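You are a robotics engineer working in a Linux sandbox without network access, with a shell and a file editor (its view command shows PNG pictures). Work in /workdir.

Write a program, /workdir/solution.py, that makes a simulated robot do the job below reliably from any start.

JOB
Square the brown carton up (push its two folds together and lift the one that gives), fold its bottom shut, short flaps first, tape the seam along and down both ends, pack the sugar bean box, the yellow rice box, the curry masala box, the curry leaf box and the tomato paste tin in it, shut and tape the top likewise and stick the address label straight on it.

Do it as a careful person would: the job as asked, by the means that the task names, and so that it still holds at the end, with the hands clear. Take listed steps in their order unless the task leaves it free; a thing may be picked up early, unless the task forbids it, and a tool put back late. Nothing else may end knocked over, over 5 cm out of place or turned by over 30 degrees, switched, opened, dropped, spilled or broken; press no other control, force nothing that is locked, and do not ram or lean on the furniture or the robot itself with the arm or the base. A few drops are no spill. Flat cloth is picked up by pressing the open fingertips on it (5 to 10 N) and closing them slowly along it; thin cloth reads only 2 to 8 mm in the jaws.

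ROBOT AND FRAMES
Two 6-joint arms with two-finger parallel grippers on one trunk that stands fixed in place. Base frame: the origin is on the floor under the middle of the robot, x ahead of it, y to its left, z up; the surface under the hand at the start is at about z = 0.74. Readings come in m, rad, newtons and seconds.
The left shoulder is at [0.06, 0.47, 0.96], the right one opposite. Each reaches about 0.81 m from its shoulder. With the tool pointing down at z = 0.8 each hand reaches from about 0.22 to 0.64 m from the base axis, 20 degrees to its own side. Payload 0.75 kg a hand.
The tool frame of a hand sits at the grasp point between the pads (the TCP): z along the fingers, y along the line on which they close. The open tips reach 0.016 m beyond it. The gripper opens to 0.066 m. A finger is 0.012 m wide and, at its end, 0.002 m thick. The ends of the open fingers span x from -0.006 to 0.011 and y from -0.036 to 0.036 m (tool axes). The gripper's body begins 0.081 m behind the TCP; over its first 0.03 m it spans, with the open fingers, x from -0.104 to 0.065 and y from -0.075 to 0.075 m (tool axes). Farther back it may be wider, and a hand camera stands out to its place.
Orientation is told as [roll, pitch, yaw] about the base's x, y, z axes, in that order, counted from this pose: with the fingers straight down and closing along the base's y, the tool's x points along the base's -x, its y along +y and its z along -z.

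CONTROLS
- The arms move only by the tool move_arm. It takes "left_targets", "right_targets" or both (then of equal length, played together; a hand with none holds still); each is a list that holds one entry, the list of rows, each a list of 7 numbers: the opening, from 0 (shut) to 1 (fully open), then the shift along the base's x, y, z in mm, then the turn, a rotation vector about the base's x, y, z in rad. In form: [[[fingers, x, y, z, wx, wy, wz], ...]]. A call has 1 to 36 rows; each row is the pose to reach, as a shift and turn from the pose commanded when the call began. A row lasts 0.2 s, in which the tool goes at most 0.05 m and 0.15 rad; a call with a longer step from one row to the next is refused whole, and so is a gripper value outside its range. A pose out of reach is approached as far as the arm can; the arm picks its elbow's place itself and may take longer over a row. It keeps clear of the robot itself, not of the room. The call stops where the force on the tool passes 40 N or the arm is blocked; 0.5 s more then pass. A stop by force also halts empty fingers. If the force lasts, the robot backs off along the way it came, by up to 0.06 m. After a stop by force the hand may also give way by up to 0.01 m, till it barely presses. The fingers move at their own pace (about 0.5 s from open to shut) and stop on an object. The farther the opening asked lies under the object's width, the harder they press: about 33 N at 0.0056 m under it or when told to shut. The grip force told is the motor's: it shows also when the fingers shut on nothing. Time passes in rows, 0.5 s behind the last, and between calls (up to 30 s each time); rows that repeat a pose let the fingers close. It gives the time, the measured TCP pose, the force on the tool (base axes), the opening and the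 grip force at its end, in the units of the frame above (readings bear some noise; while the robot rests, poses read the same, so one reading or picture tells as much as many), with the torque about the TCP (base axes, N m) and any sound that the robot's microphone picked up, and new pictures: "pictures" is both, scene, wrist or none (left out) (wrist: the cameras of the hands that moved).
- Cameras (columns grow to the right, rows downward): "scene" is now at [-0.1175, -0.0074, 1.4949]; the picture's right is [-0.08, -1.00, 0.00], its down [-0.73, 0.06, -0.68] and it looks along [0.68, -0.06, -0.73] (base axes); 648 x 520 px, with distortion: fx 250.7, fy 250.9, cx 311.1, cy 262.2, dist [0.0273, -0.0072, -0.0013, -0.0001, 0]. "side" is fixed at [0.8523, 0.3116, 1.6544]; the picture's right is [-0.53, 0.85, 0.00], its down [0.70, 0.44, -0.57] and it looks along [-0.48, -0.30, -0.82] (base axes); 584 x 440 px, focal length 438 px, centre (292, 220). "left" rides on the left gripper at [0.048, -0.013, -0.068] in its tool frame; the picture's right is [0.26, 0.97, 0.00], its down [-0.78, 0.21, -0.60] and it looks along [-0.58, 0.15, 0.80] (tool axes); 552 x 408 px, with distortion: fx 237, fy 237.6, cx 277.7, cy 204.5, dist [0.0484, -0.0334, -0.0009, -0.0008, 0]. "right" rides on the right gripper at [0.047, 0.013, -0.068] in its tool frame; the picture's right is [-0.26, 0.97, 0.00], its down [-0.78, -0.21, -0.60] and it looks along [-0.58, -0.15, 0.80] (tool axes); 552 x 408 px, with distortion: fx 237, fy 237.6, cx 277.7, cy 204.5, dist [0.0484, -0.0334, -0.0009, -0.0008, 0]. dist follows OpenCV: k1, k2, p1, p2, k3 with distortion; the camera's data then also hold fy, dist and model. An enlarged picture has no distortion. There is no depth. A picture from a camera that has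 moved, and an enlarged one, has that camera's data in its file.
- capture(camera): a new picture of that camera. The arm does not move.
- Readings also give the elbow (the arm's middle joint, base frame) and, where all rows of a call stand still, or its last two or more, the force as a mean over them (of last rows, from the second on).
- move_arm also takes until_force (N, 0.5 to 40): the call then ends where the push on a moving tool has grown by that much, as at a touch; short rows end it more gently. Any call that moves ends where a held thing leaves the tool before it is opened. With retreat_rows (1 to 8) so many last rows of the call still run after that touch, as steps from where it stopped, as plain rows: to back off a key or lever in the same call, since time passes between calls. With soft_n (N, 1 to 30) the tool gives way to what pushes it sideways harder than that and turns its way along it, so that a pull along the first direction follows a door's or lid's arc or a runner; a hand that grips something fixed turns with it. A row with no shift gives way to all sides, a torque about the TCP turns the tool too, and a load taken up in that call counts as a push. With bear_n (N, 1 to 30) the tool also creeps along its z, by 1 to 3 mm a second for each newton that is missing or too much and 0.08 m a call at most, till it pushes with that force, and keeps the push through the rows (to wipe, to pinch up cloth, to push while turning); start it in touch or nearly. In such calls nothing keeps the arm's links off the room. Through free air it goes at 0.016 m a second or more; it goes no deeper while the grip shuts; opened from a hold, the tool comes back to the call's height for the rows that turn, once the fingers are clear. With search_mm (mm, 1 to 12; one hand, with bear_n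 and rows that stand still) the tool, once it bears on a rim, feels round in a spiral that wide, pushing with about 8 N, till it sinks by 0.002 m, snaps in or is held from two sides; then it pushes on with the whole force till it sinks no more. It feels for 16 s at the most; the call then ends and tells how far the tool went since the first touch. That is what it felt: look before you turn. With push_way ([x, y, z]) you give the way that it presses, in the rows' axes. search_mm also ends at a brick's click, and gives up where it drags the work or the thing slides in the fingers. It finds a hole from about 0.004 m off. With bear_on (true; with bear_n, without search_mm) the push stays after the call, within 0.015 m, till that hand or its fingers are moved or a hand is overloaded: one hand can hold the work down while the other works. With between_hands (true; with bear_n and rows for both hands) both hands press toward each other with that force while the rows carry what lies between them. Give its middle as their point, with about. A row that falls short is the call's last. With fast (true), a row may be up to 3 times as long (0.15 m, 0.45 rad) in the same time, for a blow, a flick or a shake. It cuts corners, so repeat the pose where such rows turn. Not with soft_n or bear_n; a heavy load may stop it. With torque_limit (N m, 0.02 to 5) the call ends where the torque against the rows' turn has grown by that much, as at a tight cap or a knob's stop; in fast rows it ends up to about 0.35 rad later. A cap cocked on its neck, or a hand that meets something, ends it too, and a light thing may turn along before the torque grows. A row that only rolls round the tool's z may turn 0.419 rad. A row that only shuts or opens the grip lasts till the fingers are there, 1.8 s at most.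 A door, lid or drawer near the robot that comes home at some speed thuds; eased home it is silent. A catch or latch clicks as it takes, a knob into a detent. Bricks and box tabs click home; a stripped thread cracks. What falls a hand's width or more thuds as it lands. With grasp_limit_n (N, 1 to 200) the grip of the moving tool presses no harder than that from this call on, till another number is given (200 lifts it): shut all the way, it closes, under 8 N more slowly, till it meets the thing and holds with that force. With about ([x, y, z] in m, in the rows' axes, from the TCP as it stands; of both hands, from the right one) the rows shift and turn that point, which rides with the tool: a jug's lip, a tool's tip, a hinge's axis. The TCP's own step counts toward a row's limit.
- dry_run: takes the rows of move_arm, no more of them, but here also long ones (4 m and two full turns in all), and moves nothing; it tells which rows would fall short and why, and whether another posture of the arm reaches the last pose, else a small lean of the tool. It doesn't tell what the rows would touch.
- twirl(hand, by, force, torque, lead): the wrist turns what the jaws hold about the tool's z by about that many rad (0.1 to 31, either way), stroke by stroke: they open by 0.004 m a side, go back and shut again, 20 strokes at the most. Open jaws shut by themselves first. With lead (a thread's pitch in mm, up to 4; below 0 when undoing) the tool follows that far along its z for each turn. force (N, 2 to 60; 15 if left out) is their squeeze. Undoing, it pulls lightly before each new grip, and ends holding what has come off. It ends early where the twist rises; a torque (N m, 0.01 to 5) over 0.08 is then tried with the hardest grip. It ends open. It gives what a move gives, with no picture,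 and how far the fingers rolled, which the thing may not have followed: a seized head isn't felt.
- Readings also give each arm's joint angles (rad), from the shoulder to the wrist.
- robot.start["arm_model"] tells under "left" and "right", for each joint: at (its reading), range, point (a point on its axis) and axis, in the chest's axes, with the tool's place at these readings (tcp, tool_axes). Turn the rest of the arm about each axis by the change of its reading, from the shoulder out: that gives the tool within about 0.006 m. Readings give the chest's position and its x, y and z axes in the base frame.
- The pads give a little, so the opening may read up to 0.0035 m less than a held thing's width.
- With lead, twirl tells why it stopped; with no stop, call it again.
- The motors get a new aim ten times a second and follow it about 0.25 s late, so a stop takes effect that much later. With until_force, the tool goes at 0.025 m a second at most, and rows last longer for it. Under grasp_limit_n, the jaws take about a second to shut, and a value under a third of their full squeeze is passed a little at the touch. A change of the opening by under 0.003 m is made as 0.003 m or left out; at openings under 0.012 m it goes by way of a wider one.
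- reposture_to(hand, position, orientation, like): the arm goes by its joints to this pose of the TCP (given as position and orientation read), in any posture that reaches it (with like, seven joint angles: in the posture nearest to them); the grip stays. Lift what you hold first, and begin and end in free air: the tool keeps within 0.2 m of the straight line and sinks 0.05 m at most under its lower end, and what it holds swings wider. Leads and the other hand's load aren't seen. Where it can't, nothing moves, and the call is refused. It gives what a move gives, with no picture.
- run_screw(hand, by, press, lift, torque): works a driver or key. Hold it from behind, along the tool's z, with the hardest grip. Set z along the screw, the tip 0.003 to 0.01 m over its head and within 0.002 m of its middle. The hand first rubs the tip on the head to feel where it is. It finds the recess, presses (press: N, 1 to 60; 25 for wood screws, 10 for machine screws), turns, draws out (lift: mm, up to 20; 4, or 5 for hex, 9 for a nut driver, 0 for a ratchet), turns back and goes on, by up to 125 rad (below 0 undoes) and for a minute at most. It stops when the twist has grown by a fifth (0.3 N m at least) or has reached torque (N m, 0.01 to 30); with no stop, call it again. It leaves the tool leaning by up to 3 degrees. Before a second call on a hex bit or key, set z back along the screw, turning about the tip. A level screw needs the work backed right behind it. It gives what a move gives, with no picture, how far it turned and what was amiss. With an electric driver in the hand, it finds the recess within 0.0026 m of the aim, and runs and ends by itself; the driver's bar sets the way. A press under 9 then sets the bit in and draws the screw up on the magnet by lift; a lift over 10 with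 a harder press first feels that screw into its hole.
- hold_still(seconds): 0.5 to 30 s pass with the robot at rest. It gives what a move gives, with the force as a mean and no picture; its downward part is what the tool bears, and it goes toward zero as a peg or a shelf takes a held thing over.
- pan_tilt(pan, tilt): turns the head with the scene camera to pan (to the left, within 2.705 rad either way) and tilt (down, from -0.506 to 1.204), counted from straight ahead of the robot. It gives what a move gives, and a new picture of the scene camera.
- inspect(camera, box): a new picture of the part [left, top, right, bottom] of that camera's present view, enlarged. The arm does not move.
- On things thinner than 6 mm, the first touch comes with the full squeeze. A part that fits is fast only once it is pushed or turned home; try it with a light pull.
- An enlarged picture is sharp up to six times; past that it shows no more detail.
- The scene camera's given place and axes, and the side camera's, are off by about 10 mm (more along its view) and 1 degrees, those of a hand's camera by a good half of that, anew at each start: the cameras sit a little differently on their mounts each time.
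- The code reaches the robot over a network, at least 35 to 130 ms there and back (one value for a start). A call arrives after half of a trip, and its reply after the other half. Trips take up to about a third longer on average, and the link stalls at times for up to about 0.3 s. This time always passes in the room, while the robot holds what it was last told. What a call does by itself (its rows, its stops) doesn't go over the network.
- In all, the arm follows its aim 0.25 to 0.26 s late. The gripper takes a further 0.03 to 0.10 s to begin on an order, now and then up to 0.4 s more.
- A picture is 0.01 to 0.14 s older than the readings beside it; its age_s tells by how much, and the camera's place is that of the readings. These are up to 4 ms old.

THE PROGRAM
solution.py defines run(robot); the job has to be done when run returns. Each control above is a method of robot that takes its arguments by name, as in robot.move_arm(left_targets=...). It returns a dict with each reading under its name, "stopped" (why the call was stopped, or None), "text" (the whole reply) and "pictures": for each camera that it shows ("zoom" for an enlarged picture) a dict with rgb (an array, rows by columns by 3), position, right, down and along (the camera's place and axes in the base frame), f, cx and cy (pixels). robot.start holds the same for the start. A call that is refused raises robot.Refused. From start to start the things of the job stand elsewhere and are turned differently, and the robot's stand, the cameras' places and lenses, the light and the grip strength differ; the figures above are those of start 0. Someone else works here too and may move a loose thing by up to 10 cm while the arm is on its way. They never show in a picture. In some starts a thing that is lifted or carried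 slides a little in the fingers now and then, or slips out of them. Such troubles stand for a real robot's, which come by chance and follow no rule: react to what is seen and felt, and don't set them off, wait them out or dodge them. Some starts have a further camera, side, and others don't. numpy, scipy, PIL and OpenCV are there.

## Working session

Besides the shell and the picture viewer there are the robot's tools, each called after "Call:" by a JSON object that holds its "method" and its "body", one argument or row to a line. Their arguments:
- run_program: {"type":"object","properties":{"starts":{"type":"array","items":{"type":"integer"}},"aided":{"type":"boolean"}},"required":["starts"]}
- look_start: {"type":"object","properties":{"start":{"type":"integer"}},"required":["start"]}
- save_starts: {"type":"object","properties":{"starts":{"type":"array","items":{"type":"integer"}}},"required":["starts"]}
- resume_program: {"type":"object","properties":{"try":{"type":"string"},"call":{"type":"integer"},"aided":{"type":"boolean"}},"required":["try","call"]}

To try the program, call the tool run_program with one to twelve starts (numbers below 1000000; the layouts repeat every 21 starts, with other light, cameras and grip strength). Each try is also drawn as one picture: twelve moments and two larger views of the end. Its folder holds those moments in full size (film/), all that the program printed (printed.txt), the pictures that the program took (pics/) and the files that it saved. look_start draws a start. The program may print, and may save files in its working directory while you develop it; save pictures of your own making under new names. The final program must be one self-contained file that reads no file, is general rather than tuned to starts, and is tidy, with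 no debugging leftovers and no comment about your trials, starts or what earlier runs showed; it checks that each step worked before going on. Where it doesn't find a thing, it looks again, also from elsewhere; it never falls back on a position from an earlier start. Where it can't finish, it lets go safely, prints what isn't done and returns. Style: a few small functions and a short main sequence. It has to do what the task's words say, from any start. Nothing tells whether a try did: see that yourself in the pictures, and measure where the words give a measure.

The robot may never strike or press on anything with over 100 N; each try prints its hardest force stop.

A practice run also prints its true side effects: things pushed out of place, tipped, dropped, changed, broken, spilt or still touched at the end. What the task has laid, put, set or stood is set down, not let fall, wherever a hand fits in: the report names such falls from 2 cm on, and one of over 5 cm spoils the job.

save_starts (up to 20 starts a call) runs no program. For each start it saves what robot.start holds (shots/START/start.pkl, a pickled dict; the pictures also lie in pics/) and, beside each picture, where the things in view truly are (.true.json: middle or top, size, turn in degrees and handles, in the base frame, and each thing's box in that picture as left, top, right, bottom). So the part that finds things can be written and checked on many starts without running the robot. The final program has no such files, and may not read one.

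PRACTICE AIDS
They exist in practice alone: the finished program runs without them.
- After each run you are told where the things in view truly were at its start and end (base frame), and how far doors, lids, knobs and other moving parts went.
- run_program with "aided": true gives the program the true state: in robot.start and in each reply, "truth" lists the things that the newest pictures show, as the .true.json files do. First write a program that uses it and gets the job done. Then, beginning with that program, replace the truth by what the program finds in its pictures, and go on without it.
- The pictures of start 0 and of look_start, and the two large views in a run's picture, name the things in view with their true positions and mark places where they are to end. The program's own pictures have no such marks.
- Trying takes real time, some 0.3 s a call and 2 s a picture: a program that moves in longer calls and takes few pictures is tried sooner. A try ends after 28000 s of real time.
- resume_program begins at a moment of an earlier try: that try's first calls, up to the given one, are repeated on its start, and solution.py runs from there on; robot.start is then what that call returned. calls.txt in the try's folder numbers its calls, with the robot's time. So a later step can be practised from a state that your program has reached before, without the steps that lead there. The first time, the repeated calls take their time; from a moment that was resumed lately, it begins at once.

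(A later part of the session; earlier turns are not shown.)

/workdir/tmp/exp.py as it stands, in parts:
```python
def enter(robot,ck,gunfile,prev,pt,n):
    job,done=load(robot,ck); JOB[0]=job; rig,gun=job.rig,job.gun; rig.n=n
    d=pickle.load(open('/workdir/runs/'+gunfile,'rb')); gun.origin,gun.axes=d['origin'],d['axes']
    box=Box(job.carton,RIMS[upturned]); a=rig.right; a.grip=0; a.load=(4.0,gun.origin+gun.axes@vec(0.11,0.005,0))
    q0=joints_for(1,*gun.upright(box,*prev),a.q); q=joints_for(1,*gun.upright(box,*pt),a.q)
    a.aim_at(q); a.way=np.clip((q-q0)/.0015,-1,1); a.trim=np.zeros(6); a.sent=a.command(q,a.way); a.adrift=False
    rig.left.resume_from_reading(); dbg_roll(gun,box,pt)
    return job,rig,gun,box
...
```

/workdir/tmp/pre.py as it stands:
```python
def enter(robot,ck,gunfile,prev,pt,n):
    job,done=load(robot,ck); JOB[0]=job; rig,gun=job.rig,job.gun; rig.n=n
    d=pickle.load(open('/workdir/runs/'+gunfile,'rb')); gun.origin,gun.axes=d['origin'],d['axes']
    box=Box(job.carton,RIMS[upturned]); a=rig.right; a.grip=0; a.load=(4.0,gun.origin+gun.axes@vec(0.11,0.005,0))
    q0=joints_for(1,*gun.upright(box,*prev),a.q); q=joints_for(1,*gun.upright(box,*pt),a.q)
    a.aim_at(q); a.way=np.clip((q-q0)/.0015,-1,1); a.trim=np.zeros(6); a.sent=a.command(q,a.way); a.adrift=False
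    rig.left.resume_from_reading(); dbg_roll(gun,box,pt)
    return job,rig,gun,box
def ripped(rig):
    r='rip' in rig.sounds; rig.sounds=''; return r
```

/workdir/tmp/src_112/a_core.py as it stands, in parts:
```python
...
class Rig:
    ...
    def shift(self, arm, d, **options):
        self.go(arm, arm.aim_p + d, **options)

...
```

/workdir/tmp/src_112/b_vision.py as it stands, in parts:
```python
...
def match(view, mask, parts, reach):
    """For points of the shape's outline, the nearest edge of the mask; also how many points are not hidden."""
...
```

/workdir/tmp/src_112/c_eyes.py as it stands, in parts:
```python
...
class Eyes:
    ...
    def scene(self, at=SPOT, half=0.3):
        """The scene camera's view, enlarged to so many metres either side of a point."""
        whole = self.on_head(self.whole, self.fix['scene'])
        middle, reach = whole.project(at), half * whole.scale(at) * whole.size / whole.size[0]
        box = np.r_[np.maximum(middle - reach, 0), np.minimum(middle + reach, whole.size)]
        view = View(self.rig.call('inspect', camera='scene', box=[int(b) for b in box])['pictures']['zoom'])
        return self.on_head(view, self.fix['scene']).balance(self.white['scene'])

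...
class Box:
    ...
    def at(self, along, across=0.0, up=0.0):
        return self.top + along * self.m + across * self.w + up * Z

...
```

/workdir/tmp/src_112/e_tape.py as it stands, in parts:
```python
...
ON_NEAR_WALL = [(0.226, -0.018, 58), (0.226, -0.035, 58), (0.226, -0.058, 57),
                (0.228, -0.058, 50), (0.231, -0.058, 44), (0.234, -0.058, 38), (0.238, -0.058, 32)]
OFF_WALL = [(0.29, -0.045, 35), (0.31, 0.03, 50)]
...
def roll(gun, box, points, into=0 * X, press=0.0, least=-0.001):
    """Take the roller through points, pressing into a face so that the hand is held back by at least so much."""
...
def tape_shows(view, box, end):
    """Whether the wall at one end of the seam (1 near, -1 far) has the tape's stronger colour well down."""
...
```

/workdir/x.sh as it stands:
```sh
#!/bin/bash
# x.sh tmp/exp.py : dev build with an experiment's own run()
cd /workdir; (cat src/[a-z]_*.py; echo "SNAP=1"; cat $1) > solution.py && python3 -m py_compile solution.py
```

```bash
cd /workdir && head -c 1500 runs/120_start147/calls.txt; echo; grep -n -E "snap|rip" runs/120_start147/calls.txt | cut -c1-200 | head -50; cat runs/120_start147/printed.txt; cat src/a_core.py | sed -n 1,330p
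```

```text
1 1.4 s reposture_to
2 3.2 s reposture_to
3 3.3 s inspect
4 3.6 s inspect
5 5.7 s reposture_to
6 5.7 s capture
7 6.8 s reposture_to
8 6.9 s capture
9 8.3 s reposture_to
10 8.4 s capture
11 9.7 s reposture_to
12 9.8 s capture
13 11.2 s reposture_to
14 11.2 s capture
15 12.9 s reposture_to
16 13.0 s capture
17 16.2 s reposture_to
18 16.3 s capture
19 17.8 s reposture_to
20 17.9 s capture
21 24.8 s reposture_to
22 24.9 s capture
23 26.4 s reposture_to
24 26.4 s capture
25 28.4 s reposture_to
26 28.5 s capture
27 30.0 s reposture_to
28 30.1 s capture
29 34.3 s reposture_to
30 36.1 s reposture_to
31 36.2 s capture
32 38.0 s reposture_to
33 38.1 s capture
34 39.6 s reposture_to
35 39.7 s capture
36 41.1 s reposture_to
37 41.2 s capture
38 44.5 s reposture_to
39 44.6 s capture
40 45.7 s reposture_to
41 45.8 s capture
42 47.0 s reposture_to
43 47.1 s capture
44 48.4 s reposture_to
45 48.5 s capture
46 53.2 s reposture_to
47 53.3 s capture
48 55.0 s reposture_to
49 55.0 s capture
50 58.4 s reposture_to
51 58.5 s capture
52 60.3 s reposture_to
53 60.4 s capture
54 64.6 s reposture_to
55 65.0 s inspect
56 70.0 s reposture_to
57 70.9 s reposture_to
58 71.0 s inspect
59 71.1 s inspect
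60 71.3 s inspect
61 71.4 s inspect
62 71.6 s inspect
63 71.7 s inspect
64 71.9 s inspect
65 72.0 s inspect
66 72.2 s inspect
67 72.3 s inspect
68 72.5 s inspect
69 72.7 s inspect
70 72.8 s inspect
71 72.9 s inspect
72 73.0 s inspect
73 73.2 s inspect
74 73.4 s inspect
75 73.7 s inspect
76 76.2 s inspect
77 
Stopped: the tape does not run down both ends. Not done: shutting and taping the bottom, clearing the tape gun away, tipping the carton on end, setting it upright, packing the goods, shutting the top, taping the top, sticking the label on, putting the tape gun back
"""Erect a carton, tape its bottom, pack it, tape its top and label it."""
import contextlib
import copy
import itertools
import re

import cv2
import numpy as np
from scipy.spatial.transform import Rotation

X, Y, Z = np.eye(3)
TABLE = 0.74
DOWN = np.diag([-1.0, 1.0, -1.0])
TIP, JAWS = 0.0165, 0.066
ROW_TIME = 0.2
SHOULDER, PARKED = np.array([[0.06, -0.47, 0.96], [0.33, -0.42, 1.05]])
NO_LOAD = (0.0, np.zeros(3))
JOINT_LIMITS = np.array([[-1.2, 2.0], [-1.81, 1.22], [0.04, 3.10], [-3.05, 3.05], [-1.83, 2.19], [-3.05, 3.05]])
JOINT_STIFFNESS = np.array([250.0, 270.0, 250.0, 80.0, 120.0, 60.0])


class Failed(Exception):
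    """A step of the job could not be done."""


# ---------------------------------------------------------------- geometry

def vec(*values):
    return np.array(values, float)


def norm(v):
    return float(np.linalg.norm(v))


def unit(v):
    return np.asarray(v, float) / np.linalg.norm(v)


def turn(rotation_vector):
    return Rotation.from_rotvec(rotation_vector).as_matrix()


def rot(axis, degrees):
    return turn(unit(axis) * np.radians(degrees))


def rotvec(R):
    return Rotation.from_matrix(R).as_rotvec()


def tool(along, closing):
    """Tool axes with the fingers pointing along one direction and closing along another."""
    z = unit(along)
    y = unit(closing - np.dot(closing, z) * z)
    return np.column_stack([np.cross(y, z), y, z])


def facing(along, closing, side=Z):
    """Of the two tool postures for these directions, the one with the hand's wide side (its -x) towards the given side."""
    return min((tool(along, s * closing) for s in (1, -1)), key=lambda R: R[:, 0] @ side)


def by_tip(tip, R, x=0.005):
    """The tool pose that puts the fingertips at a point; x picks a place across their 12 mm."""
    return tip - R @ vec(x, 0, TIP), R


def between(a, b, share):
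    return a[0] + share * (b[0] - a[0]), turn(share * rotvec(b[1] @ a[1].T)) @ a[1]


def apart(a, b, metres, radians):
    """The distance of two poses, counted in steps of the given size."""
    return max(norm(b[0] - a[0]) / metres, norm(rotvec(b[1] @ a[1].T)) / radians)


def heading(yaw):
    return vec(np.cos(yaw), np.sin(yaw), 0)


def about_y(a):
    c, s = np.cos(a), np.sin(a)
    return np.array([[c, 0, s], [0, 1, 0], [-s, 0, c]])


def about_z(a):
    c, s = np.cos(a), np.sin(a)
    return np.array([[c, -s, 0], [s, c, 0], [0, 0, 1]])


def wrap(a, period=2 * np.pi):
    return (a + period / 2) % period - period / 2


# ---------------------------------------------------------------- arms

def chain(side, q):
    """Tool position and axes, and the points and axes of the six joints (side: 1 right, -1 left)."""
    shoulder = SHOULDER * [1, side, 1]
    upper = about_z(side * q[0]) @ about_y(q[1])
    elbow = shoulder + upper @ vec(0.0595, 0, 0.3)
    fore = upper @ about_y(q[2])
    wrist = elbow + 0.3 * fore[:, 2]
    hand = fore @ about_z(side * q[3]) @ about_y(q[4])
    points = np.array([shoulder, shoulder, elbow, wrist, wrist, wrist])
    axes = np.array([side * Z, upper[:, 1], upper[:, 1], side * fore[:, 2], hand[:, 1], side * hand[:, 2]])
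    return wrist + 0.1998 * hand[:, 2], hand @ about_z(side * q[5]), points, axes


def joints_for(side, p, R, near=None):
    """Joint angles for a tool pose; of the two wrist postures, the one nearer to the given angles."""
    d = p - 0.1998 * R[:, 2] - SHOULDER * [1, side, 1]
    upper, offset = np.hypot(0.0595, 0.3), np.arctan2(0.0595, 0.3)
    waist = np.arctan2(d[1], d[0])
    bend = np.arccos(np.clip((d @ d - upper ** 2 - 0.09) / (0.6 * upper), -1, 1))
    lean = np.arctan2(np.hypot(d[0], d[1]), d[2]) - np.arctan2(0.3 * np.sin(bend), upper + 0.3 * np.cos(bend))
    M = (about_z(waist) @ about_y(lean + bend)).T @ R
    options = [vec(side * waist, lean - offset, bend + offset, side * np.arctan2(f * M[1, 2], f * M[0, 2]),
                   f * np.arccos(np.clip(M[2, 2], -1, 1)), side * np.arctan2(f * M[2, 1], -f * M[2, 0]))
               for f in (1, -1)]
    if near is None:
        return options[0]
    return min((near + wrap(q - near) for q in options), key=lambda q: norm(q - near))


class Arm:
    """One arm, with a model of how far its soft joints trail their command."""

    def __init__(self, name, side):
        self.name, self.side, self.shoulder = name, side, SHOULDER * [1, side, 1]
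        self.grip = 1.0
        self.offset = np.zeros(6)
        self.way = np.zeros(6)
        self.trim = np.zeros(6)
        self.load = NO_LOAD
        self.friction = vec(0.003, 0.018, 0.0075, 0.002, 0.003, 0.003)
        self.sag = vec(0, 0.0031, 0.0012, 0.012, 0.006, 0)
        self.doubt = [np.diag([(0.4 * f) ** 2, (0.3 * s) ** 2]) for f, s in zip(self.friction, self.sag)]

    def read(self, reply):
        n = self.name
        self.read_p = vec(*reply[n + '_position'])
        self.read_R = Rotation.from_euler('xyz', reply[n + '_orientation']).as_matrix() @ DOWN
        coarse = np.delete(vec(*reply[n + '_joint angles']), 2)
        fine = joints_for(self.side, self.read_p, self.read_R, coarse)
        self.q = (fine if np.abs(fine - coarse).max() < 0.008 else coarse) + self.offset
        self.p, self.R = chain(self.side, self.q)[:2]
        self.force = vec(*reply[n + '_contact_force'])
        self.width = reply[n + '_gripper_width']

    def rezero(self, offset):
        change, self.offset = offset - self.offset, offset
        self.q = self.q + change
        self.p, self.R = chain(self.side, self.q)[:2]
        self.aim_at(self.aim_q + change)

    def outward(self, at):
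        """The level direction from the shoulder to a point."""
        return unit((at - self.shoulder) * [1, 1, 0])

    def within(self, at, radius):
        """A point, drawn in level to so far from the shoulder if it lies farther."""
        return at - max((at - self.shoulder) @ self.outward(at) - radius, 0) * self.outward(at)

    def margin(self, q):
        """How far (rad) a posture is from joint limits and from a stretched elbow."""
        q = q - self.offset
        return min((q - JOINT_LIMITS[:, 0]).min(), (JOINT_LIMITS[:, 1] - q).min(), q[2] - 0.35)

    def follow(self, poses, q):
        """Joint angles along straight lines through the poses from posture q, and the margin of that way."""
        way, worst = [], self.margin(q)
        for pose in poses:
            start = chain(self.side, q)[:2]
            count = int(apart(start, pose, 0.03, 0.12)) + 1
            for t in np.arange(1, count + 1) / count:
                last, q = q, joints_for(self.side, *between(start, pose, t), q)
                worst = min(worst, self.margin(q), max(0.6 - np.abs(q - last).max(), 0.03))
            way.append(q)
        return way, worst

    def posture(self, poses, allowed=lambda q: True):
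        """The wrist posture at the first pose from which all the poses are best reached, and its margin."""
        q = joints_for(self.side, *poses[0])
        options = [q, wrap(q * [1, 1, 1, 1, -1, 1] + [0, 0, 0, np.pi, 0, np.pi])]
        margins = [self.follow(poses, q)[1] if allowed(q) else -1 for q in options]
        best = int(np.argmax([min(m, 0.3) - 0.01 * np.abs(q[[3, 5]]).sum() for m, q in zip(margins, options)]))
        return options[best], margins[best]

    def terms(self, q, way):
        """Per joint: friction term, own weight's torque, and the give under what the hand carries."""
        p, R, points, axes = chain(self.side, q)

        def torque(weight, at):
            return np.einsum('ij,ij->i', axes, np.cross(at - points, weight * Z))

        own = (torque(3.9, points[2]) * [1, 1, 0, 0, 0, 0]
               + torque(9.8, (points[2] + points[3]) / 2) * [1, 1, 1, 0, 0, 0] + torque(8.8, p - 0.12 * R[:, 2]))
        carried = torque(self.load[0], p + R @ self.load[1])
        drag = way * vec(1, 0.62 + 0.06 * abs(own[1] + carried[1]), 1, 1, 1, 1)
        return drag, own, carried / JOINT_STIFFNESS

    def lead(self, q, way):
        """How far the command has to lie beyond the joint angles wanted."""
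        drag, own, give = self.terms(q, way)
        return self.friction * drag + self.sag * own + give

    def command(self, q, way):
        return chain(self.side, q - self.offset + self.lead(q, way) + self.trim)[:2]

    def observed_lead(self):
        return joints_for(self.side, *self.sent, self.q) + self.offset - self.q

    def learn(self, moved):
        """Refine the joint model after a move through free air; after a stop, refine the guess of the command instead."""
        if self.adrift:
            self.sent = self.command(self.q, self.way)
            return
        miss = self.observed_lead() - self.lead(self.q, self.way)
        drag, own, _ = self.terms(self.q, self.way)
        for i in np.flatnonzero(moved & (np.abs(miss) < 0.025)):
            h = vec(drag[i], own[i])
            gain = self.doubt[i] @ h / (h @ self.doubt[i] @ h + 0.003 ** 2)
            self.friction[i] += gain[0] * miss[i]
            self.sag[i] += gain[1] * miss[i]
            self.doubt[i] = self.doubt[i] - np.outer(gain, h @ self.doubt[i])

    def aim_at(self, q):
        self.aim_q = q
        self.aim_p, self.aim_R = chain(self.side, q)[:2]

    def lag(self, way):
        """How far the arm is held back in a direction; it presses with about 1.2 N for each millimetre."""
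        return (self.aim_p - self.p) @ way

    def holds(self, thickness):
        return self.grip == 0 and abs(self.width - thickness) < min(0.6 * thickness, 0.008)

    def resume_from_reading(self):
        """After a stop the command is not told; take it from where the arm rests."""
        self.way, self.trim, self.adrift = np.zeros(6), np.zeros(6), True
        self.aim_at(self.q)
        self.sent = self.command(self.q, self.way)


def lay_rows(paths, speed, spin):
    """Cut each arm's waypoints (position, axes, grip; None keeps a value) into rows of joint angles and grip."""
    now = {a: (a.aim_p, a.aim_R, a.grip, a.aim_q) for a in paths}
    rows = {a: [] for a in paths}
    for k in range(max(map(len, paths.values()))):
        goal, count = {}, 1.0
        for a, path in paths.items():
            given = tuple(path[min(k, len(path) - 1)]) + (None, None)
            goal[a] = tuple(old if new is None else new for new, old in zip(given[:3], now[a]))
            count = max(count, apart(now[a], goal[a], speed * ROW_TIME, spin * ROW_TIME))
        count = int(np.ceil(count - 1e-6))
        for a in paths:
            q = now[a][3]
            for t in np.arange(1, count + 1) / count:
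                q = joints_for(a.side, *between(now[a], goal[a], t), q)
                rows[a].append((q, goal[a][2]))
            now[a] = (*goal[a], q)
    return rows


def next_call(rows):
    """The commands of one call, in steps that the robot accepts: (poses, their row, how many rows are done by then)."""
    now, steps = {a: a.sent for a in rows[0]}, []
    for k, row in enumerate(rows):
        goal = {a: a.command(q, way) for a, (q, _, way) in row.items()}
        count = int(max(apart(now[a], goal[a], 0.049, 0.148) for a in row)) + 1
        steps += [({a: between(now[a], goal[a], n / count) for a in row}, row, k + n // count) for n in range(1, count + 1)]
        now = goal
    return steps[:int(np.ceil(len(steps) / np.ceil(len(steps) / 36)))]


class Rig:
    """The robot: both arms and the cameras."""

    def __init__(self, robot):
        self.robot = robot
        self.left, self.right = Arm('left', -1), Arm('right', 1)
        self.arms = (self.left, self.right)
        self.sounds = ''
        self.note(robot.start)
        for arm in self.arms:
            arm.resume_from_reading()

    def note(self, reply):
        if 'left_position' in reply:
            for arm in self.arms:
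                arm.read(reply)
        self.sounds += ' '.join(re.findall(r'heard: .*', reply['text']))
        return reply

    def call(self, name, **arguments):
        return self.note(getattr(self.robot, name)(**arguments))

    def assume(self, arm, q):
        """Go to a posture through free air, by an absolute pose, so that the command is known exactly."""
        try:
            self.reposture(arm, q)
        except self.robot.Refused:
            raised = joints_for(arm.side, PARKED * [1, arm.side, 1], DOWN)[:3]
            for goal in (np.r_[raised, arm.aim_q[3:]], np.r_[raised, q[3:]], q):
                self.sweep(arm, goal)

    def reposture(self, arm, q):
        arm.way, arm.trim = np.zeros(6), np.zeros(6)
        p, R = arm.command(q, arm.way)
        self.call('reposture_to', hand=arm.name, position=p.tolist(), like=np.insert(q, 2, 0).tolist(),
                  orientation=Rotation.from_matrix(R @ DOWN).as_euler('xyz').tolist())
        arm.sent, arm.adrift = (p, R), False
        arm.aim_at(q)

    def park(self, *arms):
        for arm in arms or self.arms:
            if not self.parked(arm):
                self.assume(arm, joints_for(arm.side, PARKED * [1, arm.side, 1], DOWN))

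    def parked(self, arm):
        return apart((arm.aim_p, arm.aim_R), (PARKED * [1, arm.side, 1], DOWN), 0.001, 0.01) < 1

    def play(self, rows, **options):
        """Send each arm's rows of (joint angles, grip, friction way); go on after a row that falls a little short."""
        rows = [dict(zip(rows, row)) for row in zip(*rows.values())]
        while rows:
            steps = next_call(rows)
            targets = {a.name + '_targets': [[[float(row[a][1]), *(1000 * (poses[a][0] - a.sent[0])).tolist(),
```

```bash
cd /workdir && sed -n 330,480p src/a_core.py; sed -n 83,88p runs/113_start131/log.txt | cut -c1-150; sed -n 216,226p runs/113_start131/calls.txt
```

```text
            targets = {a.name + '_targets': [[[float(row[a][1]), *(1000 * (poses[a][0] - a.sent[0])).tolist(),
                                               *rotvec(poses[a][1] @ a.sent[1].T).tolist()] for poses, row, _ in steps]]
                       for a in rows[0]}
            reply = self.call('move_arm', **targets, **options)
            short = re.findall(r'(left|right) hand out of reach.*?row (\d+).*?short by ([\d.]+) m', reply['text'])
            poses, row, done = steps[min((int(n) for _, n, _ in short), default=len(steps)) - 1]
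            for a, (q, a.grip, a.way) in row.items():
                a.sent = a.command(a.q, a.way) if any(name == a.name for name, _, _ in short) else poses[a]
                a.aim_at(joints_for(a.side, *chain(a.side, q)[:2], a.q))
            if reply['stopped'] or any(float(metres) > 0.035 for _, _, metres in short):
                for a in self.arms if reply['stopped'] else row:
                    a.adrift = True
                    if a in row or not self.parked(a):
                        a.resume_from_reading()
                raise Failed(reply['stopped'] or 'a pose was out of reach')
            rows = rows[max(done, 1) if short else done:]

    def move(self, paths, speed=0.2, spin=0.7, hold=0, free=False, **options):
        """Move the arms through their waypoints together; free says that they touch nothing at the end.

        Where the joints' friction turns round, its slack is taken up first, lest the standing arm count as blocked."""
        rows, travel, slack = {}, {}, {}
        for arm, laid in lay_rows(paths, speed, spin).items():
            q0, way, run = arm.aim_q, arm.way, np.zeros(6)
            rows[arm] = []
            for q, grip in laid + laid[-1:] * hold:
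                step = q - q0
                run = np.where(step * run < 0, step, run + step)
                q0, way = q, np.clip(way + step / 0.0015, -1, 1)
                rows[arm].append((q, grip, way))
            travel[arm] = np.abs(run) > 0.03
            if free:
                arm.trim = np.zeros(6)
            way = rows[arm][0][2]
            if norm(arm.command(arm.aim_q, way)[0] - arm.sent[0]) > 0.022:
                log(f'[{self.n}] slack', arm.name, round(norm(arm.command(arm.aim_q, way)[0] - arm.sent[0]), 3))  #D
                slack[arm] = [(arm.aim_q, arm.grip, (arm.way + way) / 2)]
        self.play(slack)
        self.play(rows, **options)
        if free:
            for arm in paths:
                arm.learn(travel[arm])

    def sweep(self, arm, q, arch=0.0):
        """Go straight by the joints, which may take the wrist through its stretched posture.

        The shoulder lifts the tool where it would dip, and midway to so much above its lower end."""
        change, level = q - arm.aim_q, min(arm.aim_p[2], chain(arm.side, q)[0][2])
        way = [arm.aim_q]
        for t in np.linspace(0, 1, int(np.abs(change * [2, 2, 2, 1, 1, 1]).max() / 0.1) + 2)[1:]:
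            way.append(arm.aim_q + t * change)
            p = chain(arm.side, way[-1])[0]
            way[-1][1] -= max(level + arch * np.sin(np.pi * t) - p[2], 0) / max(norm((p - arm.shoulder)[:2]), 0.2)
        arm.trim = np.zeros(6)
        self.play({arm: [(after, arm.grip, np.sign(after - before)) for before, after in zip(way, way[1:])]})
        arm.learn(np.zeros(6, bool))
        if norm(arm.q - q) > 0.6:
            raise Failed(f'the {arm.name} arm did not reach its posture')

    def go(self, arm, p=None, R=None, grip=None, **options):
        self.move({arm: [(p, R, grip)]}, **options)

    def shift(self, arm, d, **options):
        self.go(arm, arm.aim_p + d, **options)

    def glide(self, arm, p, R, like=None):
        """Through free air: straight where the wrist allows it, else by the joints."""
        (q,), margin = arm.follow([(p, R)], arm.aim_q)
        if margin > 0.05 and (like is None or norm(q - like) < 0.1):
            self.go(arm, p, R, speed=0.25, free=True)
        else:
            self.assume(arm, arm.posture([(p, R)])[0] if like is None else like)

    def reach(self, arm, poses, grip=None, height=1.08):
        """Travel above everything to the first of the poses, in a posture that suits them all."""
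        p, R = poses[0]
        wrist = vec(p[0], p[1], max(height, p[2])) - 0.2 * R[:, 2]
        above = arm.within(wrist, np.sqrt(0.59 ** 2 - (wrist - arm.shoulder)[2] ** 2)) + 0.2 * R[:, 2]
        q, margin = arm.posture(poses)
        if margin < 0:
            raise Failed(f'the {arm.name} hand cannot reach {np.round(p, 2)}')
        if arm.aim_p[2] < height - 0.01:
            self.glide(arm, vec(*arm.aim_p[:2], height), arm.aim_R)
        if grip is not None and grip != arm.grip:
            self.go(arm, grip=grip)
        high = joints_for(arm.side, above, R, q)
        self.glide(arm, above, R, high if arm.margin(high) > 0.05 else None)
        self.glide(arm, p, R, q)

    def settle(self, *arms, within=0.0015, tries=2):
        """In free air, take out what is left of the joints' lag."""
        for _ in range(tries):
            rows = {}
            for a in arms:
                if norm(a.aim_p - a.p) > within or norm(rotvec(a.aim_R @ a.R.T)) > 8 * within:
                    error = a.aim_q - a.q
                    way = np.where(np.abs(error) > 0.0015, np.sign(error), a.way)
                    seen = a.observed_lead() - a.lead(a.q, a.way)
                    a.trim = np.where(way * a.way > 0, seen, 0.3 * seen).clip(-0.03, 0.03)
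                    rows[a] = [(a.aim_q, a.grip, way)] * 2
            if rows:
                self.play(rows)

    def pinch(self, ways, thickness):
        """Bring the open fingers along their ways, shut them, and check that they hold something so thick."""
        self.move(ways, speed=0.06, free=True)
        self.settle(*ways)
        if any(norm(arm.aim_p - arm.p) > 0.012 for arm in ways):
            raise Failed('the fingers did not get to what they were to grip')
        self.move({arm: [(None, None, 0)] for arm in ways}, hold=4)
        self.show('pinch', *ways)  #D
        if not all(arm.holds(thickness) for arm in ways):
            raise Failed('the fingers missed what they were to grip')

    def withdraw(self, *arms):
        """Let go, draw the hands back and up, and park them."""
        arms = [arm for arm in arms or self.arms if not self.parked(arm)]
        for arm in arms:
            self.go(arm, grip=min(arm.width / JAWS + 0.3, 1), hold=2, grasp_limit_n=200)
            arm.load = NO_LOAD
        for arm in arms:
            for way in (-0.05 * arm.aim_R[:, 2], 0.05 * Z, 0.05 * Z, 0.05 * Z):
                if arm.aim_p[2] < 1.07 and arm.follow([(arm.aim_p + way, arm.aim_R)], arm.aim_q)[1] > 0.03:
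                    with contextlib.suppress(Failed):
                        self.shift(arm, way, speed=0.08)
        for arm in arms:
            self.park(arm)

    def retry(self, step, *arms, tries=3):
        """Do a step; if it fails, withdraw the arms and begin it anew."""
        for left in reversed(range(tries)):
            try:
                return step()
            except (Failed, self.robot.Refused) as trouble:
                self.trouble(trouble)  #D
                if not left:
                    raise Failed(trouble) from None
                self.withdraw(*arms)
  218 (0.24, -0.011, 25.0, -0.006, 2.5) [-16.  -3.  15.] [-2. -5.  4.] rr [-0.8 -2.5  0.4]
[219] slack left 0.022
[221] pin l p[ 0.43  -0.01   0.946] dp[-4 -9 30] dR[-3.2 -0.3  0.4] f[ 1 -1 25] w0.066 q[0.8 0.7 0.9 0.3 1.2 2. ]
[221] slack right 0.023
  223 (0.256, -0.002, 25.0) [1. 2. 3.] [ 1.  9. -2.] r [-0.5  0.3 -0.6]
[223] slack right 0.024
216 320.2 s move_arm
217 323.6 s move_arm
218 327.4 s move_arm
219 329.0 s move_arm
220 329.8 s move_arm
221 331.6 s move_arm
222 332.3 s move_arm
223 333.7 s move_arm
224 334.4 s move_arm
225 336.0 s move_arm
226 338.4 s move_arm
```

```bash
cd /workdir && ls runs/124_start131/pics runs/123_start131/pics runs/113_start131/pics | head -60 | tr '\n' ' '; grep -n "GUN_RED\b" src/b_vision.py | head -3; grep -n -A8 "^GUN_RED" src/b_vision.py
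```

```text
runs/113_start131/pics: 000_left.json 000_left.png 000_right.json 000_right.png 000_scene.json 000_scene.png 000_side.json 000_side.png 003_zoom.json 003_zoom.png 004_zoom.json 004_zoom.png 007_left.json 007_left.png 009_left.json 009_left.png 011_left.json 011_left.png 013_left.json 013_left.png 016_left.json 016_left.png 018_left.json 018_left.png 020_left.json 020_left.png 023_left.json 023_left.png 025_left.json 025_left.png 028_left.json 028_left.png 030_left.json 030_left.png 032_left.json 032_left.png 036_right.json 036_right.png 038_right.json 038_right.png 040_right.json 040_right.png 043_right.json 043_right.png 045_right.json 045_right.png 047_right.json 047_right.png 050_right.json 050_right.png 052_right.json 052_right.png 055_right.json 055_right.png 057_right.json 057_right.png 059_right.json 059_right.png 061_right.json 340:GUN_RED = [block((-0.064, 0.064), (-0.0093, 0.0093), (-0.0147, 0.0147)), drum(0.124, 0.027, 0.0372, (0.024,))]
347:    parts = [part + GUN_LEVEL * Z for part in GUN_RED]
340:GUN_RED = [block((-0.064, 0.064), (-0.0093, 0.0093), (-0.0147, 0.0147)), drum(0.124, 0.027, 0.0372, (0.024,))]
341-LABEL = Thing('address label', (0.114, 0.076, 0.001), (0, 181, -1, 0.25, 1.3), bridge=0.012)
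342-FEEDER_TOP = 0.0745
343-
344-
345-def track_gun(view, pose):
346-    """Pose of the lying tape gun near a guess, and the share of its red parts' outline that is found."""
347-    parts = [part + GUN_LEVEL * Z for part in GUN_RED]
348-    return fit([view], [view.colour(*RED)], lambda x: on_table(parts, x), pose, vec(0.02, 0.02, 0.2), (0.02, 0.01, 0.005, 0.004))ls: cannot access 'runs/124_start131/pics': No such file or directory
```

```bash
cd /workdir && cat > tmp/mk.sh <<'E'
#!/bin/bash
# mk.sh 'EDGE points' ['WALL points']
cd /workdir
(cat tmp/pre.py; cat <<P
def run(robot):
    job,rig,gun,box=enter(robot,'113_start131/ck166','113_start131/v201_gun.pkl',(.16,-.011,15,-.006,3.3),(.24,-.011,25,-.006,2.5),221)
    rig.sounds=''
    with contextlib.suppress(Failed):
        roll(gun,box,$1)
        log(rig.sounds); job.eyes.scene(box.at(.122,0,-.01),.07)
        roll(gun,box,${2:-ON_NEAR_WALL},-box.m,.016)
        log(rig.sounds)
        roll(gun,box,OFF_WALL)
    rig.shift(rig.right,-.12*box.w); tape_shows(job.eyes.scene(box.at(.122,0,-.02),.07),box,1); log(rig.sounds)
P
) > tmp/exp.py; ./x.sh tmp/exp.py
E
chmod +x tmp/mk.sh; tmp/mk.sh ROUND_NEAR_EDGE
```

```text
(no output)
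```

Call:
{"method": "resume_program", "body": {
  "try": "113_start131",
  "call": 221,
  "aided": true
}}

```text
start 131: the program ran to its end; ended at 361 s after 23 calls; force stops 0; side effects: pk carton back bottom is still touched; pk gun is still touched; picture: runs/125_start131/film.png
truly, at the start (base frame, m): brown carton middle [0.451, 0.085, 0.742], turned -81.0 degrees; sugar bean box middle [0.434, 0.272, 0.761], turned -175.0 degrees; brown carton inside top [0.407, 0.078, 0.828], turned -81.0 degrees; yellow rice box middle [0.271, 0.239, 0.761], turned -56.0 degrees; curry masala box middle [0.317, 0.415, 0.755], turned 169.0 degrees; curry leaf box middle [0.436, 0.432, 0.754], turned 42.0 degrees; tomato paste tin middle [0.244, -0.338, 0.759], turned -107.0 degrees; address label middle [0.675, 0.171, 0.815], turned -126.0 degrees; brown carton front bottom flap middle [0.358, 0.071, 0.742], turned to 0.0 degrees (shut 90.0, open 0.0); brown carton back bottom flap middle [0.384, -0.097, 0.752], turned to 0.0 degrees (shut 90.0, open 0.0); brown carton left bottom flap middle [0.357, 0.106, 0.749], turned to 0.0 degrees (shut 90.0, open 0.0); brown carton back wall middle [0.477, -0.083, 0.752], turned to 178.0 degrees (shut 90.0, open 0.0); brown carton left wall middle [0.446, 0.12, 0.749], turned to 2.0 degrees (shut 90.0, open 0.0); brown carton front top flap middle [0.544, 0.099, 0.742], turned to 0.0 degrees (shut 90.0, open 0.0); brown carton back top flap middle [0.569, -0.069, 0.752], turned to 0.0 degrees (shut 90.0, open 0.0); brown carton left top flap middle [0.535, 0.133, 0.749], turned to 0.0 degrees (shut 90.0, open 0.0)
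truly, at the end (base frame, m): brown carton middle [0.354, -0.147, 0.876], turned -20.0 degrees; sugar bean box middle [0.434, 0.272, 0.761], turned -175.0 degrees; brown carton inside top [0.384, -0.066, 0.921], turned -20.0 degrees; yellow rice box middle [0.271, 0.239, 0.761], turned -56.0 degrees; curry masala box middle [0.317, 0.415, 0.755], turned 169.0 degrees; curry leaf box middle [0.436, 0.432, 0.754], turned 42.0 degrees; tomato paste tin middle [0.244, -0.338, 0.759], turned -107.0 degrees; address label middle [0.675, 0.171, 0.815], turned -126.0 degrees; brown carton back bottom flap middle [0.405, -0.027, 0.926], turned to 90.3 degrees (shut 90.0, open 0.0); red tape gun middle [0.101, -0.065, 1.071], turned -23.0 degrees; brown carton back wall middle [0.42, 0.013, 0.876], turned to 92.3 degrees (shut 90.0, open 0.0); brown carton front bottom flap middle [0.369, -0.107, 0.927], turned to 89.9 degrees (shut 90.0, open 0.0); brown carton left bottom flap middle [0.313, -0.041, 0.922], turned to 90.6 degrees (shut 90.0, open 0.0); brown carton back top flap middle [0.422, 0.018, 0.783], turned to -6.4 degrees (shut 90.0, open 0.0); brown carton left wall middle [0.273, -0.024, 0.876], turned to 87.7 degrees (shut 90.0, open 0.0); brown carton front top flap middle [0.356, -0.141, 0.782], turned to 8.3 degrees (shut 90.0, open 0.0)
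truly, parts that move: brown carton front bottom flap turns from 90 (shut) to 0 (open) degrees: 0 at the start, -1.5 to 90.3 on the way, 89.9 at the end; brown carton back bottom flap turns from 90 (shut) to 0 (open) degrees: 0 at the start, -1.5 to 90.3 on the way, 90.3 at the end; brown carton left bottom flap turns from 90 (shut) to 0 (open) degrees: 0 at the start, -0.7 to 150 on the way, 90.6 at the end; brown carton back wall turns from 90 (shut) to 0 (open) degrees: 178 at the start, 45 to 178 on the way, 92.3 at the end; brown carton left wall turns from 90 (shut) to 0 (open) degrees: 2 at the start, 2 to 135 on the way, 87.7 at the end; brown carton front top flap turns from 90 (shut) to 0 (open) degrees: 0 at the start, -0.1 to 8.7 on the way, 8.3 at the end; brown carton back top flap turns from 90 (shut) to 0 (open) degrees: 0 at the start, -6.5 to 2.6 on the way, -6.4 at the end; brown carton left top flap turns from 90 (shut) to 0 (open) degrees: 0 at the start, 0 to 0 on the way, -0 at the end
```

```bash
cd /workdir && cut -c1-220 runs/125_start131/log.txt; python3 mont.py 125_ '*zoom' 2 600
```

```text
  221 (0.24, -0.011, 25.0, -0.006, 2.5) [-12.  -2.  14.] [-1. -3.  5.]  [-1.4 -2.1  1. ]
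  222 (0.256, -0.002, 25.0) [ 2.  4. -1.] [ 0.  1. -2.] r [-0.8 -0.   0.4]
[222] slack right 0.027
  224 (0.27, -0.004, 30.0) [  1.   2. -21.] [-3. -7. -7.]  [ 1.8 -0.2  0.2]
  225 (0.274, -0.008, 45.0) [  3.   1. -22.] [-4. -7. -6.]  [ 1.7  0.1 -0.4]
  226 (0.266, -0.016, 58.0) [  1.  -2. -25.] [-2. -3. -3.]  [ 2.1 -0.4 -0.7]
[226] slack right 0.026
  228 (0.248, -0.016, 58.0) [  8.   1. -25.] [ 6.  8. -5.]  [ 1.2  0.6 -0.4]
heard: rip
  230 (0.226, -0.018, 58.0) [ 19.   2. -27.] [12.  7. -4.]  [ 0.5  1.9 -0.2]
[230] slack right 0.026
  232 (0.226, -0.035, 58.0) [ 18.   3. -29.] [ 8.  1. -1.]  [ 0.5  1.6 -0.2]
  233 (0.226, -0.058, 57.0) [ 18.   2. -28.] [ 7.  0. -2.]  [ 0.7  1.6 -0.2]
[233] slack right 0.025
  235 (0.228, -0.058, 50.0) [ 16.   4. -21.] [11.  8. -3.]  [0.5 0.9 0.4]
  236 (0.231, -0.058, 44.0) [ 19.   7. -18.] [11.  6. -2.]  [-0.1  1.2  0.6]
  237 (0.234, -0.058, 38.0) [ 22.  10. -14.] [ 9.  0. -3.]  [-0.4  1.3  0.8]
  238 (0.238, -0.058, 32.0) [24. 12. -9.] [ 9.  3. -2.]  [-0.9  2.   0.7]
heard: rip
[238] slack right 0.026
[240]  text: ['heard: snap']
  240 (0.29, -0.045, 35.0) [  3.   1. -22.] [-4. -7. -5.]  [ 1.6 -0.3 -0.4]
  241 (0.31, 0.03, 50.0) [  3.   0. -21.] [-6. -8. -7.]  [ 1.7 -0.1 -0.9]
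[241] slack right 0.022
tape 1 [-0.0, -0.0, 0.01, -0.0, 0.0, -0.0, -0.0]
heard: ripheard: snap
/workdir/runs/125_start131 2
```

View /workdir/tmp/m.png

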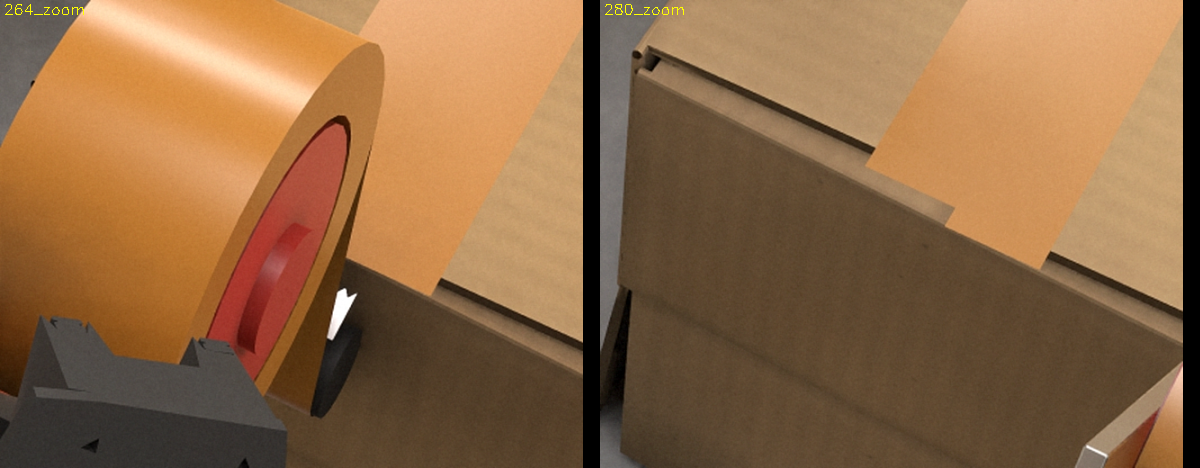

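```bash
cd /workdir && cat > tmp/passes2.py <<'E'
import re,glob,sys,os
rows=[]
for f in sorted(glob.glob('runs/*/log.txt'),key=lambda f:int(f.split('/')[1][:3])):
    if int(f.split('/')[1][:3])<int(sys.argv[1]): continue
    cur=None; stage='B'
    T={int(l.split()[0]):float(l.split()[1]) for l in open(os.path.dirname(f)+'/calls.txt') if l[0].isdigit()}
    for l in open(f):
        if 'checkpoint' in l and 'packing' in l: stage='T'
        m=re.match(r'\s+(\d+) \((.*?)\) \[(.*?)\] \[(.*?)\] (r*)',l)
        if m:
            pt=tuple(float(a) for a in m[2].split(',')); lag=[float(a) for a in m[3].split()]; F=[float(a) for a in m[4].split()]
            if pt[0]==0.24: cur=dict(f=f.split('/')[1],stage=stage,pts=[],T=T); rows.append(cur)
            if cur is not None and 'end' not in cur: cur['pts'].append((pt,lag,F,m[5],int(m[1])))
        elif cur is not None and l.startswith('tape 1 ') and 'end' not in cur:
            cur['end']=eval(l[7:]); 
out=[]
for r in rows:
    if 'end' not in r: continue
    P={}
    for p in r['pts']: P.setdefault(p[0][:2],p)
    try: a,b,c=P[(.256,-.002)],P[(.248,-.016)],P[(.226,-.018)]
    except KeyError: continue
    ok=r['end'][2]>.08
    out.append((r['T'].get(b[4],0)-r['T'].get(a[4],0),b[4]-a[4],r['f'],r['stage'],'ok' if ok else 'BAD',256+a[1][0],-2+a[1][2],248+b[1][0],-16+b[1][2],226+c[1][0],a[3],b[3],c[3]))
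out.sort()
for o in out[-22:]: print(*[round(x,1) if isinstance(x,float) else x for x in o])
print(len(out),[ (i,o[2],round(o[0],1)) for i,o in enumerate(out) if o[4]=='BAD'])
E
python3 tmp/passes2.py 85
```

```text
8.6 6 107_start117 B ok 257.0 4.0 254.0 -18.0 242.0 r  r
8.7 6 107_start120 B BAD 259.0 1.0 250.0 -14.0 229.0 r  
8.7 6 113_start131 B BAD 257.0 1.0 254.0 -19.0 244.0 r  
8.7 6 108_start120 B ok 253.0 6.0 258.0 -19.0 242.0 r  r
8.8 6 092_start100 T ok 256.0 4.0 252.0 -12.0 241.0  r r
8.8 6 107_start119 B ok 257.0 3.0 257.0 -16.0 242.0 r  r
8.8 6 092_start100 B ok 257.0 2.0 256.0 -18.0 239.0 r  r
8.8 6 107_start112 B ok 257.0 3.0 255.0 -19.0 241.0 r  r
8.8 6 108_start120 B BAD 255.0 6.0 251.0 -17.0 229.0   
8.9 6 090_start48 B ok 258.0 6.0 254.0 -15.0 239.0   r
8.9 6 107_start120 B ok 255.0 3.0 257.0 -19.0 242.0 r  r
8.9 6 092_start97 B ok 256.0 4.0 256.0 -20.0 242.0 r  r
8.9 6 125_start131 B BAD 258.0 -3.0 256.0 -41.0 245.0 r  
9.0 6 092_start92 B BAD 257.0 2.0 252.0 -13.0 243.0   
9.0 6 096_start105 B ok 256.0 6.0 258.0 -16.0 242.0 r  r
9.1 6 091_start79 T ok 259.0 6.0 251.0 -19.0 242.0   r
9.1 6 092_start101 B ok 257.0 3.0 254.0 -17.0 238.0 r  r
9.1 6 092_start88 B ok 255.0 7.0 255.0 -15.0 240.0 r  r
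9.1 6 092_start91 B ok 257.0 3.0 252.0 -17.0 239.0 r  r
9.2 6 092_start92 B ok 257.0 2.0 255.0 -19.0 242.0 r  r
9.2 6 092_start92 T ok 258.0 1.0 251.0 -18.0 244.0   r
9.3 6 107_start118 B ok 255.0 5.0 254.0 -15.0 241.0 r  r
102 [(6, '096_start103', 7.2), (81, '107_start120', 8.7), (82, '113_start131', 8.7), (88, '108_start120', 8.8), (92, '125_start131', 8.9), (93, '092_start92', 9.0)]
```

```bash
cd /workdir && sed -i "s/^    rig.sounds=''$/    rig.sounds=''; a=rig.right; a.sent=(a.sent[0]-\${3:-.022}*Z,turn(np.radians(2.)*box.m*0)@a.sent[1])/" tmp/mk.sh && tmp/mk.sh '[(.25,-.011,25),(.256,-.008,40),(.258,-.010,58),(.256,-.016,58),(.244,-.016,58)]' && tail -12 solution.py
```

```text
def ripped(rig):
    r='rip' in rig.sounds; rig.sounds=''; return r
def run(robot):
    job,rig,gun,box=enter(robot,'113_start131/ck166','113_start131/v201_gun.pkl',(.16,-.011,15,-.006,3.3),(.24,-.011,25,-.006,2.5),221)
    rig.sounds=''; a=rig.right; a.sent=(a.sent[0]-.022*Z,turn(np.radians(2.)*box.m*0)@a.sent[1])
    with contextlib.suppress(Failed):
        roll(gun,box,[(.25,-.011,25),(.256,-.008,40),(.258,-.010,58),(.256,-.016,58),(.244,-.016,58)])
        log(rig.sounds); job.eyes.scene(box.at(.122,0,-.01),.07)
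        roll(gun,box,ON_NEAR_WALL,-box.m,.016)
        log(rig.sounds)
        roll(gun,box,OFF_WALL)
    rig.shift(rig.right,-.12*box.w); tape_shows(job.eyes.scene(box.at(.122,0,-.02),.07),box,1); log(rig.sounds)
```

Call:
{"method": "resume_program", "body": {
  "try": "113_start131",
  "call": 221,
  "aided": true
}}

```text
start 131: the program ran to its end; ended at 361 s after 24 calls; force stops 0; side effects: pk carton back bottom is still touched; pk gun is still touched; picture: runs/126_start131/film.png
truly, at the start (base frame, m): brown carton middle [0.451, 0.085, 0.742], turned -81.0 degrees; sugar bean box middle [0.434, 0.272, 0.761], turned -175.0 degrees; brown carton inside top [0.407, 0.078, 0.828], turned -81.0 degrees; yellow rice box middle [0.271, 0.239, 0.761], turned -56.0 degrees; curry masala box middle [0.317, 0.415, 0.755], turned 169.0 degrees; curry leaf box middle [0.436, 0.432, 0.754], turned 42.0 degrees; tomato paste tin middle [0.244, -0.338, 0.759], turned -107.0 degrees; address label middle [0.675, 0.171, 0.815], turned -126.0 degrees; brown carton front bottom flap middle [0.358, 0.071, 0.742], turned to 0.0 degrees (shut 90.0, open 0.0); brown carton back bottom flap middle [0.384, -0.097, 0.752], turned to 0.0 degrees (shut 90.0, open 0.0); brown carton left bottom flap middle [0.357, 0.106, 0.749], turned to 0.0 degrees (shut 90.0, open 0.0); brown carton back wall middle [0.477, -0.083, 0.752], turned to 178.0 degrees (shut 90.0, open 0.0); brown carton left wall middle [0.446, 0.12, 0.749], turned to 2.0 degrees (shut 90.0, open 0.0); brown carton front top flap middle [0.544, 0.099, 0.742], turned to 0.0 degrees (shut 90.0, open 0.0); brown carton back top flap middle [0.569, -0.069, 0.752], turned to 0.0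 degrees (shut 90.0, open 0.0); brown carton left top flap middle [0.535, 0.133, 0.749], turned to 0.0 degrees (shut 90.0, open 0.0)
truly, at the end (base frame, m): brown carton middle [0.353, -0.147, 0.876], turned -21.0 degrees; sugar bean box middle [0.434, 0.272, 0.761], turned -175.0 degrees; brown carton inside top [0.383, -0.066, 0.92], turned -21.0 degrees; yellow rice box middle [0.271, 0.239, 0.761], turned -56.0 degrees; curry masala box middle [0.317, 0.415, 0.755], turned 169.0 degrees; curry leaf box middle [0.436, 0.432, 0.754], turned 42.0 degrees; tomato paste tin middle [0.244, -0.338, 0.759], turned -107.0 degrees; address label middle [0.675, 0.171, 0.815], turned -126.0 degrees; brown carton back bottom flap middle [0.405, -0.027, 0.926], turned to 90.3 degrees (shut 90.0, open 0.0); red tape gun middle [0.1, -0.061, 1.092], turned -23.0 degrees; brown carton back wall middle [0.42, 0.013, 0.876], turned to 92.3 degrees (shut 90.0, open 0.0); brown carton right bottom flap middle [0.461, -0.093, 0.921], turned to 92.0 degrees (shut 90.0, open 0.0); brown carton front bottom flap middle [0.368, -0.107, 0.927], turned to 89.9 degrees (shut 90.0, open 0.0); brown carton left bottom flap middle [0.312, -0.041, 0.922], turned to 90.6 degrees (shut 90.0, open 0.0); brown carton right wall middle [0.501, -0.109, 0.876], turned to 87.7 degrees (shut 90.0, open 0.0); brown carton back top flap middle [0.422, 0.018, 0.783], turned to -6.5 degrees (shut 90.0, open 0.0)
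truly, parts that move: brown carton front bottom flap turns from 90 (shut) to 0 (open) degrees: 0 at the start, 0 to 90 on the way, 89.9 at the end; brown carton back bottom flap turns from 90 (shut) to 0 (open) degrees: 0 at the start, 0 to 90.3 on the way, 90.3 at the end; brown carton left bottom flap turns from 90 (shut) to 0 (open) degrees: 0 at the start, 0 to 90.6 on the way, 90.6 at the end; brown carton back wall turns from 90 (shut) to 0 (open) degrees: 178 at the start, 92.3 to 178 on the way, 92.3 at the end; brown carton left wall turns from 90 (shut) to 0 (open) degrees: 2 at the start, 2 to 2 on the way, 2 at the end; brown carton front top flap turns from 90 (shut) to 0 (open) degrees: 0 at the start, 0 to 0 on the way, 0 at the end; brown carton back top flap turns from 90 (shut) to 0 (open) degrees: 0 at the start, -6.6 to 0 on the way, -6.5 at the end; brown carton left top flap turns from 90 (shut) to 0 (open) degrees: 0 at the start, 0 to 0 on the way, 0 at the end
```

```bash
cd /workdir && cut -c1-220 runs/126_start131/log.txt; python3 mont.py 126_ '*zoom' 2 500; tmp/mk.sh ROUND_NEAR_EDGE
```

```text
  221 (0.24, -0.011, 25.0, -0.006, 2.5) [-12.  -2.  14.] [-1. -3.  5.]  [-1.4 -2.1  1. ]
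[221] slack right 0.023
  223 (0.25, -0.011, 25.0) [ 4.  4. 10.] [1. 5. 0.]  [0.3 0.1 0.5]
[223] slack right 0.027
  225 (0.256, -0.008, 40.0) [3. 2. 1.] [-3. -7. -6.]  [ 1.7 -0.1 -0.3]
  226 (0.258, -0.01, 58.0) [3. 3. 1.] [-3. -4. -4.]  [ 1.   0.1 -0.8]
  227 (0.256, -0.016, 58.0) [ 1.  2. -1.] [ 1. -0. -2.]  [ 1.7 -0.4 -0.6]
[227] slack right 0.026
  229 (0.244, -0.016, 58.0) [10.  3. -2.] [ 9.  8. -4.]  [ 1.   0.7 -0.5]

  231 (0.226, -0.018, 58.0) [20.  4. -6.] [12.  8. -4.]  [ 0.4  2.  -0.3]
[231] slack right 0.026
  233 (0.226, -0.035, 58.0) [18.  1. -7.] [7. 1. 0.]  [ 0.8  1.8 -0.6]
  234 (0.226, -0.058, 57.0) [18.  3. -8.] [ 8.  1. -0.]  [ 0.8  1.6 -0.2]
[234] slack right 0.025
  236 (0.228, -0.058, 50.0) [15.  3. -5.] [ 8.  8. -6.]  [ 0.5  1.6 -0.7]
[237]  text: ['heard: snap']
  237 (0.231, -0.058, 44.0) [14.  3. -4.] [ 6.  4. -6.]  [ 0.8  1.3 -0.4]
  238 (0.234, -0.058, 38.0) [14.  5.  1.] [ 5. -0. -8.]  [ 0.7  1.1 -0.4]
  239 (0.238, -0.058, 32.0) [13.  8.  6.] [ 5.  2. -6.]  [0.1 1.  0. ]
heard: snap
[239] slack right 0.026
  241 (0.29, -0.045, 35.0) [3. 2. 0.] [-4. -7. -7.]  [ 2.   0.1 -0. ]
  242 (0.31, 0.03, 50.0) [2. 1. 1.] [-6. -8. -7.]  [ 1.9 -0.3 -0.7]
[242] slack right 0.022
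tape 1 [-0.02, 0.01, 0.02, 0.0, -0.0, -0.0, 0.0]
heard: snap
/workdir/runs/126_start131 2
```

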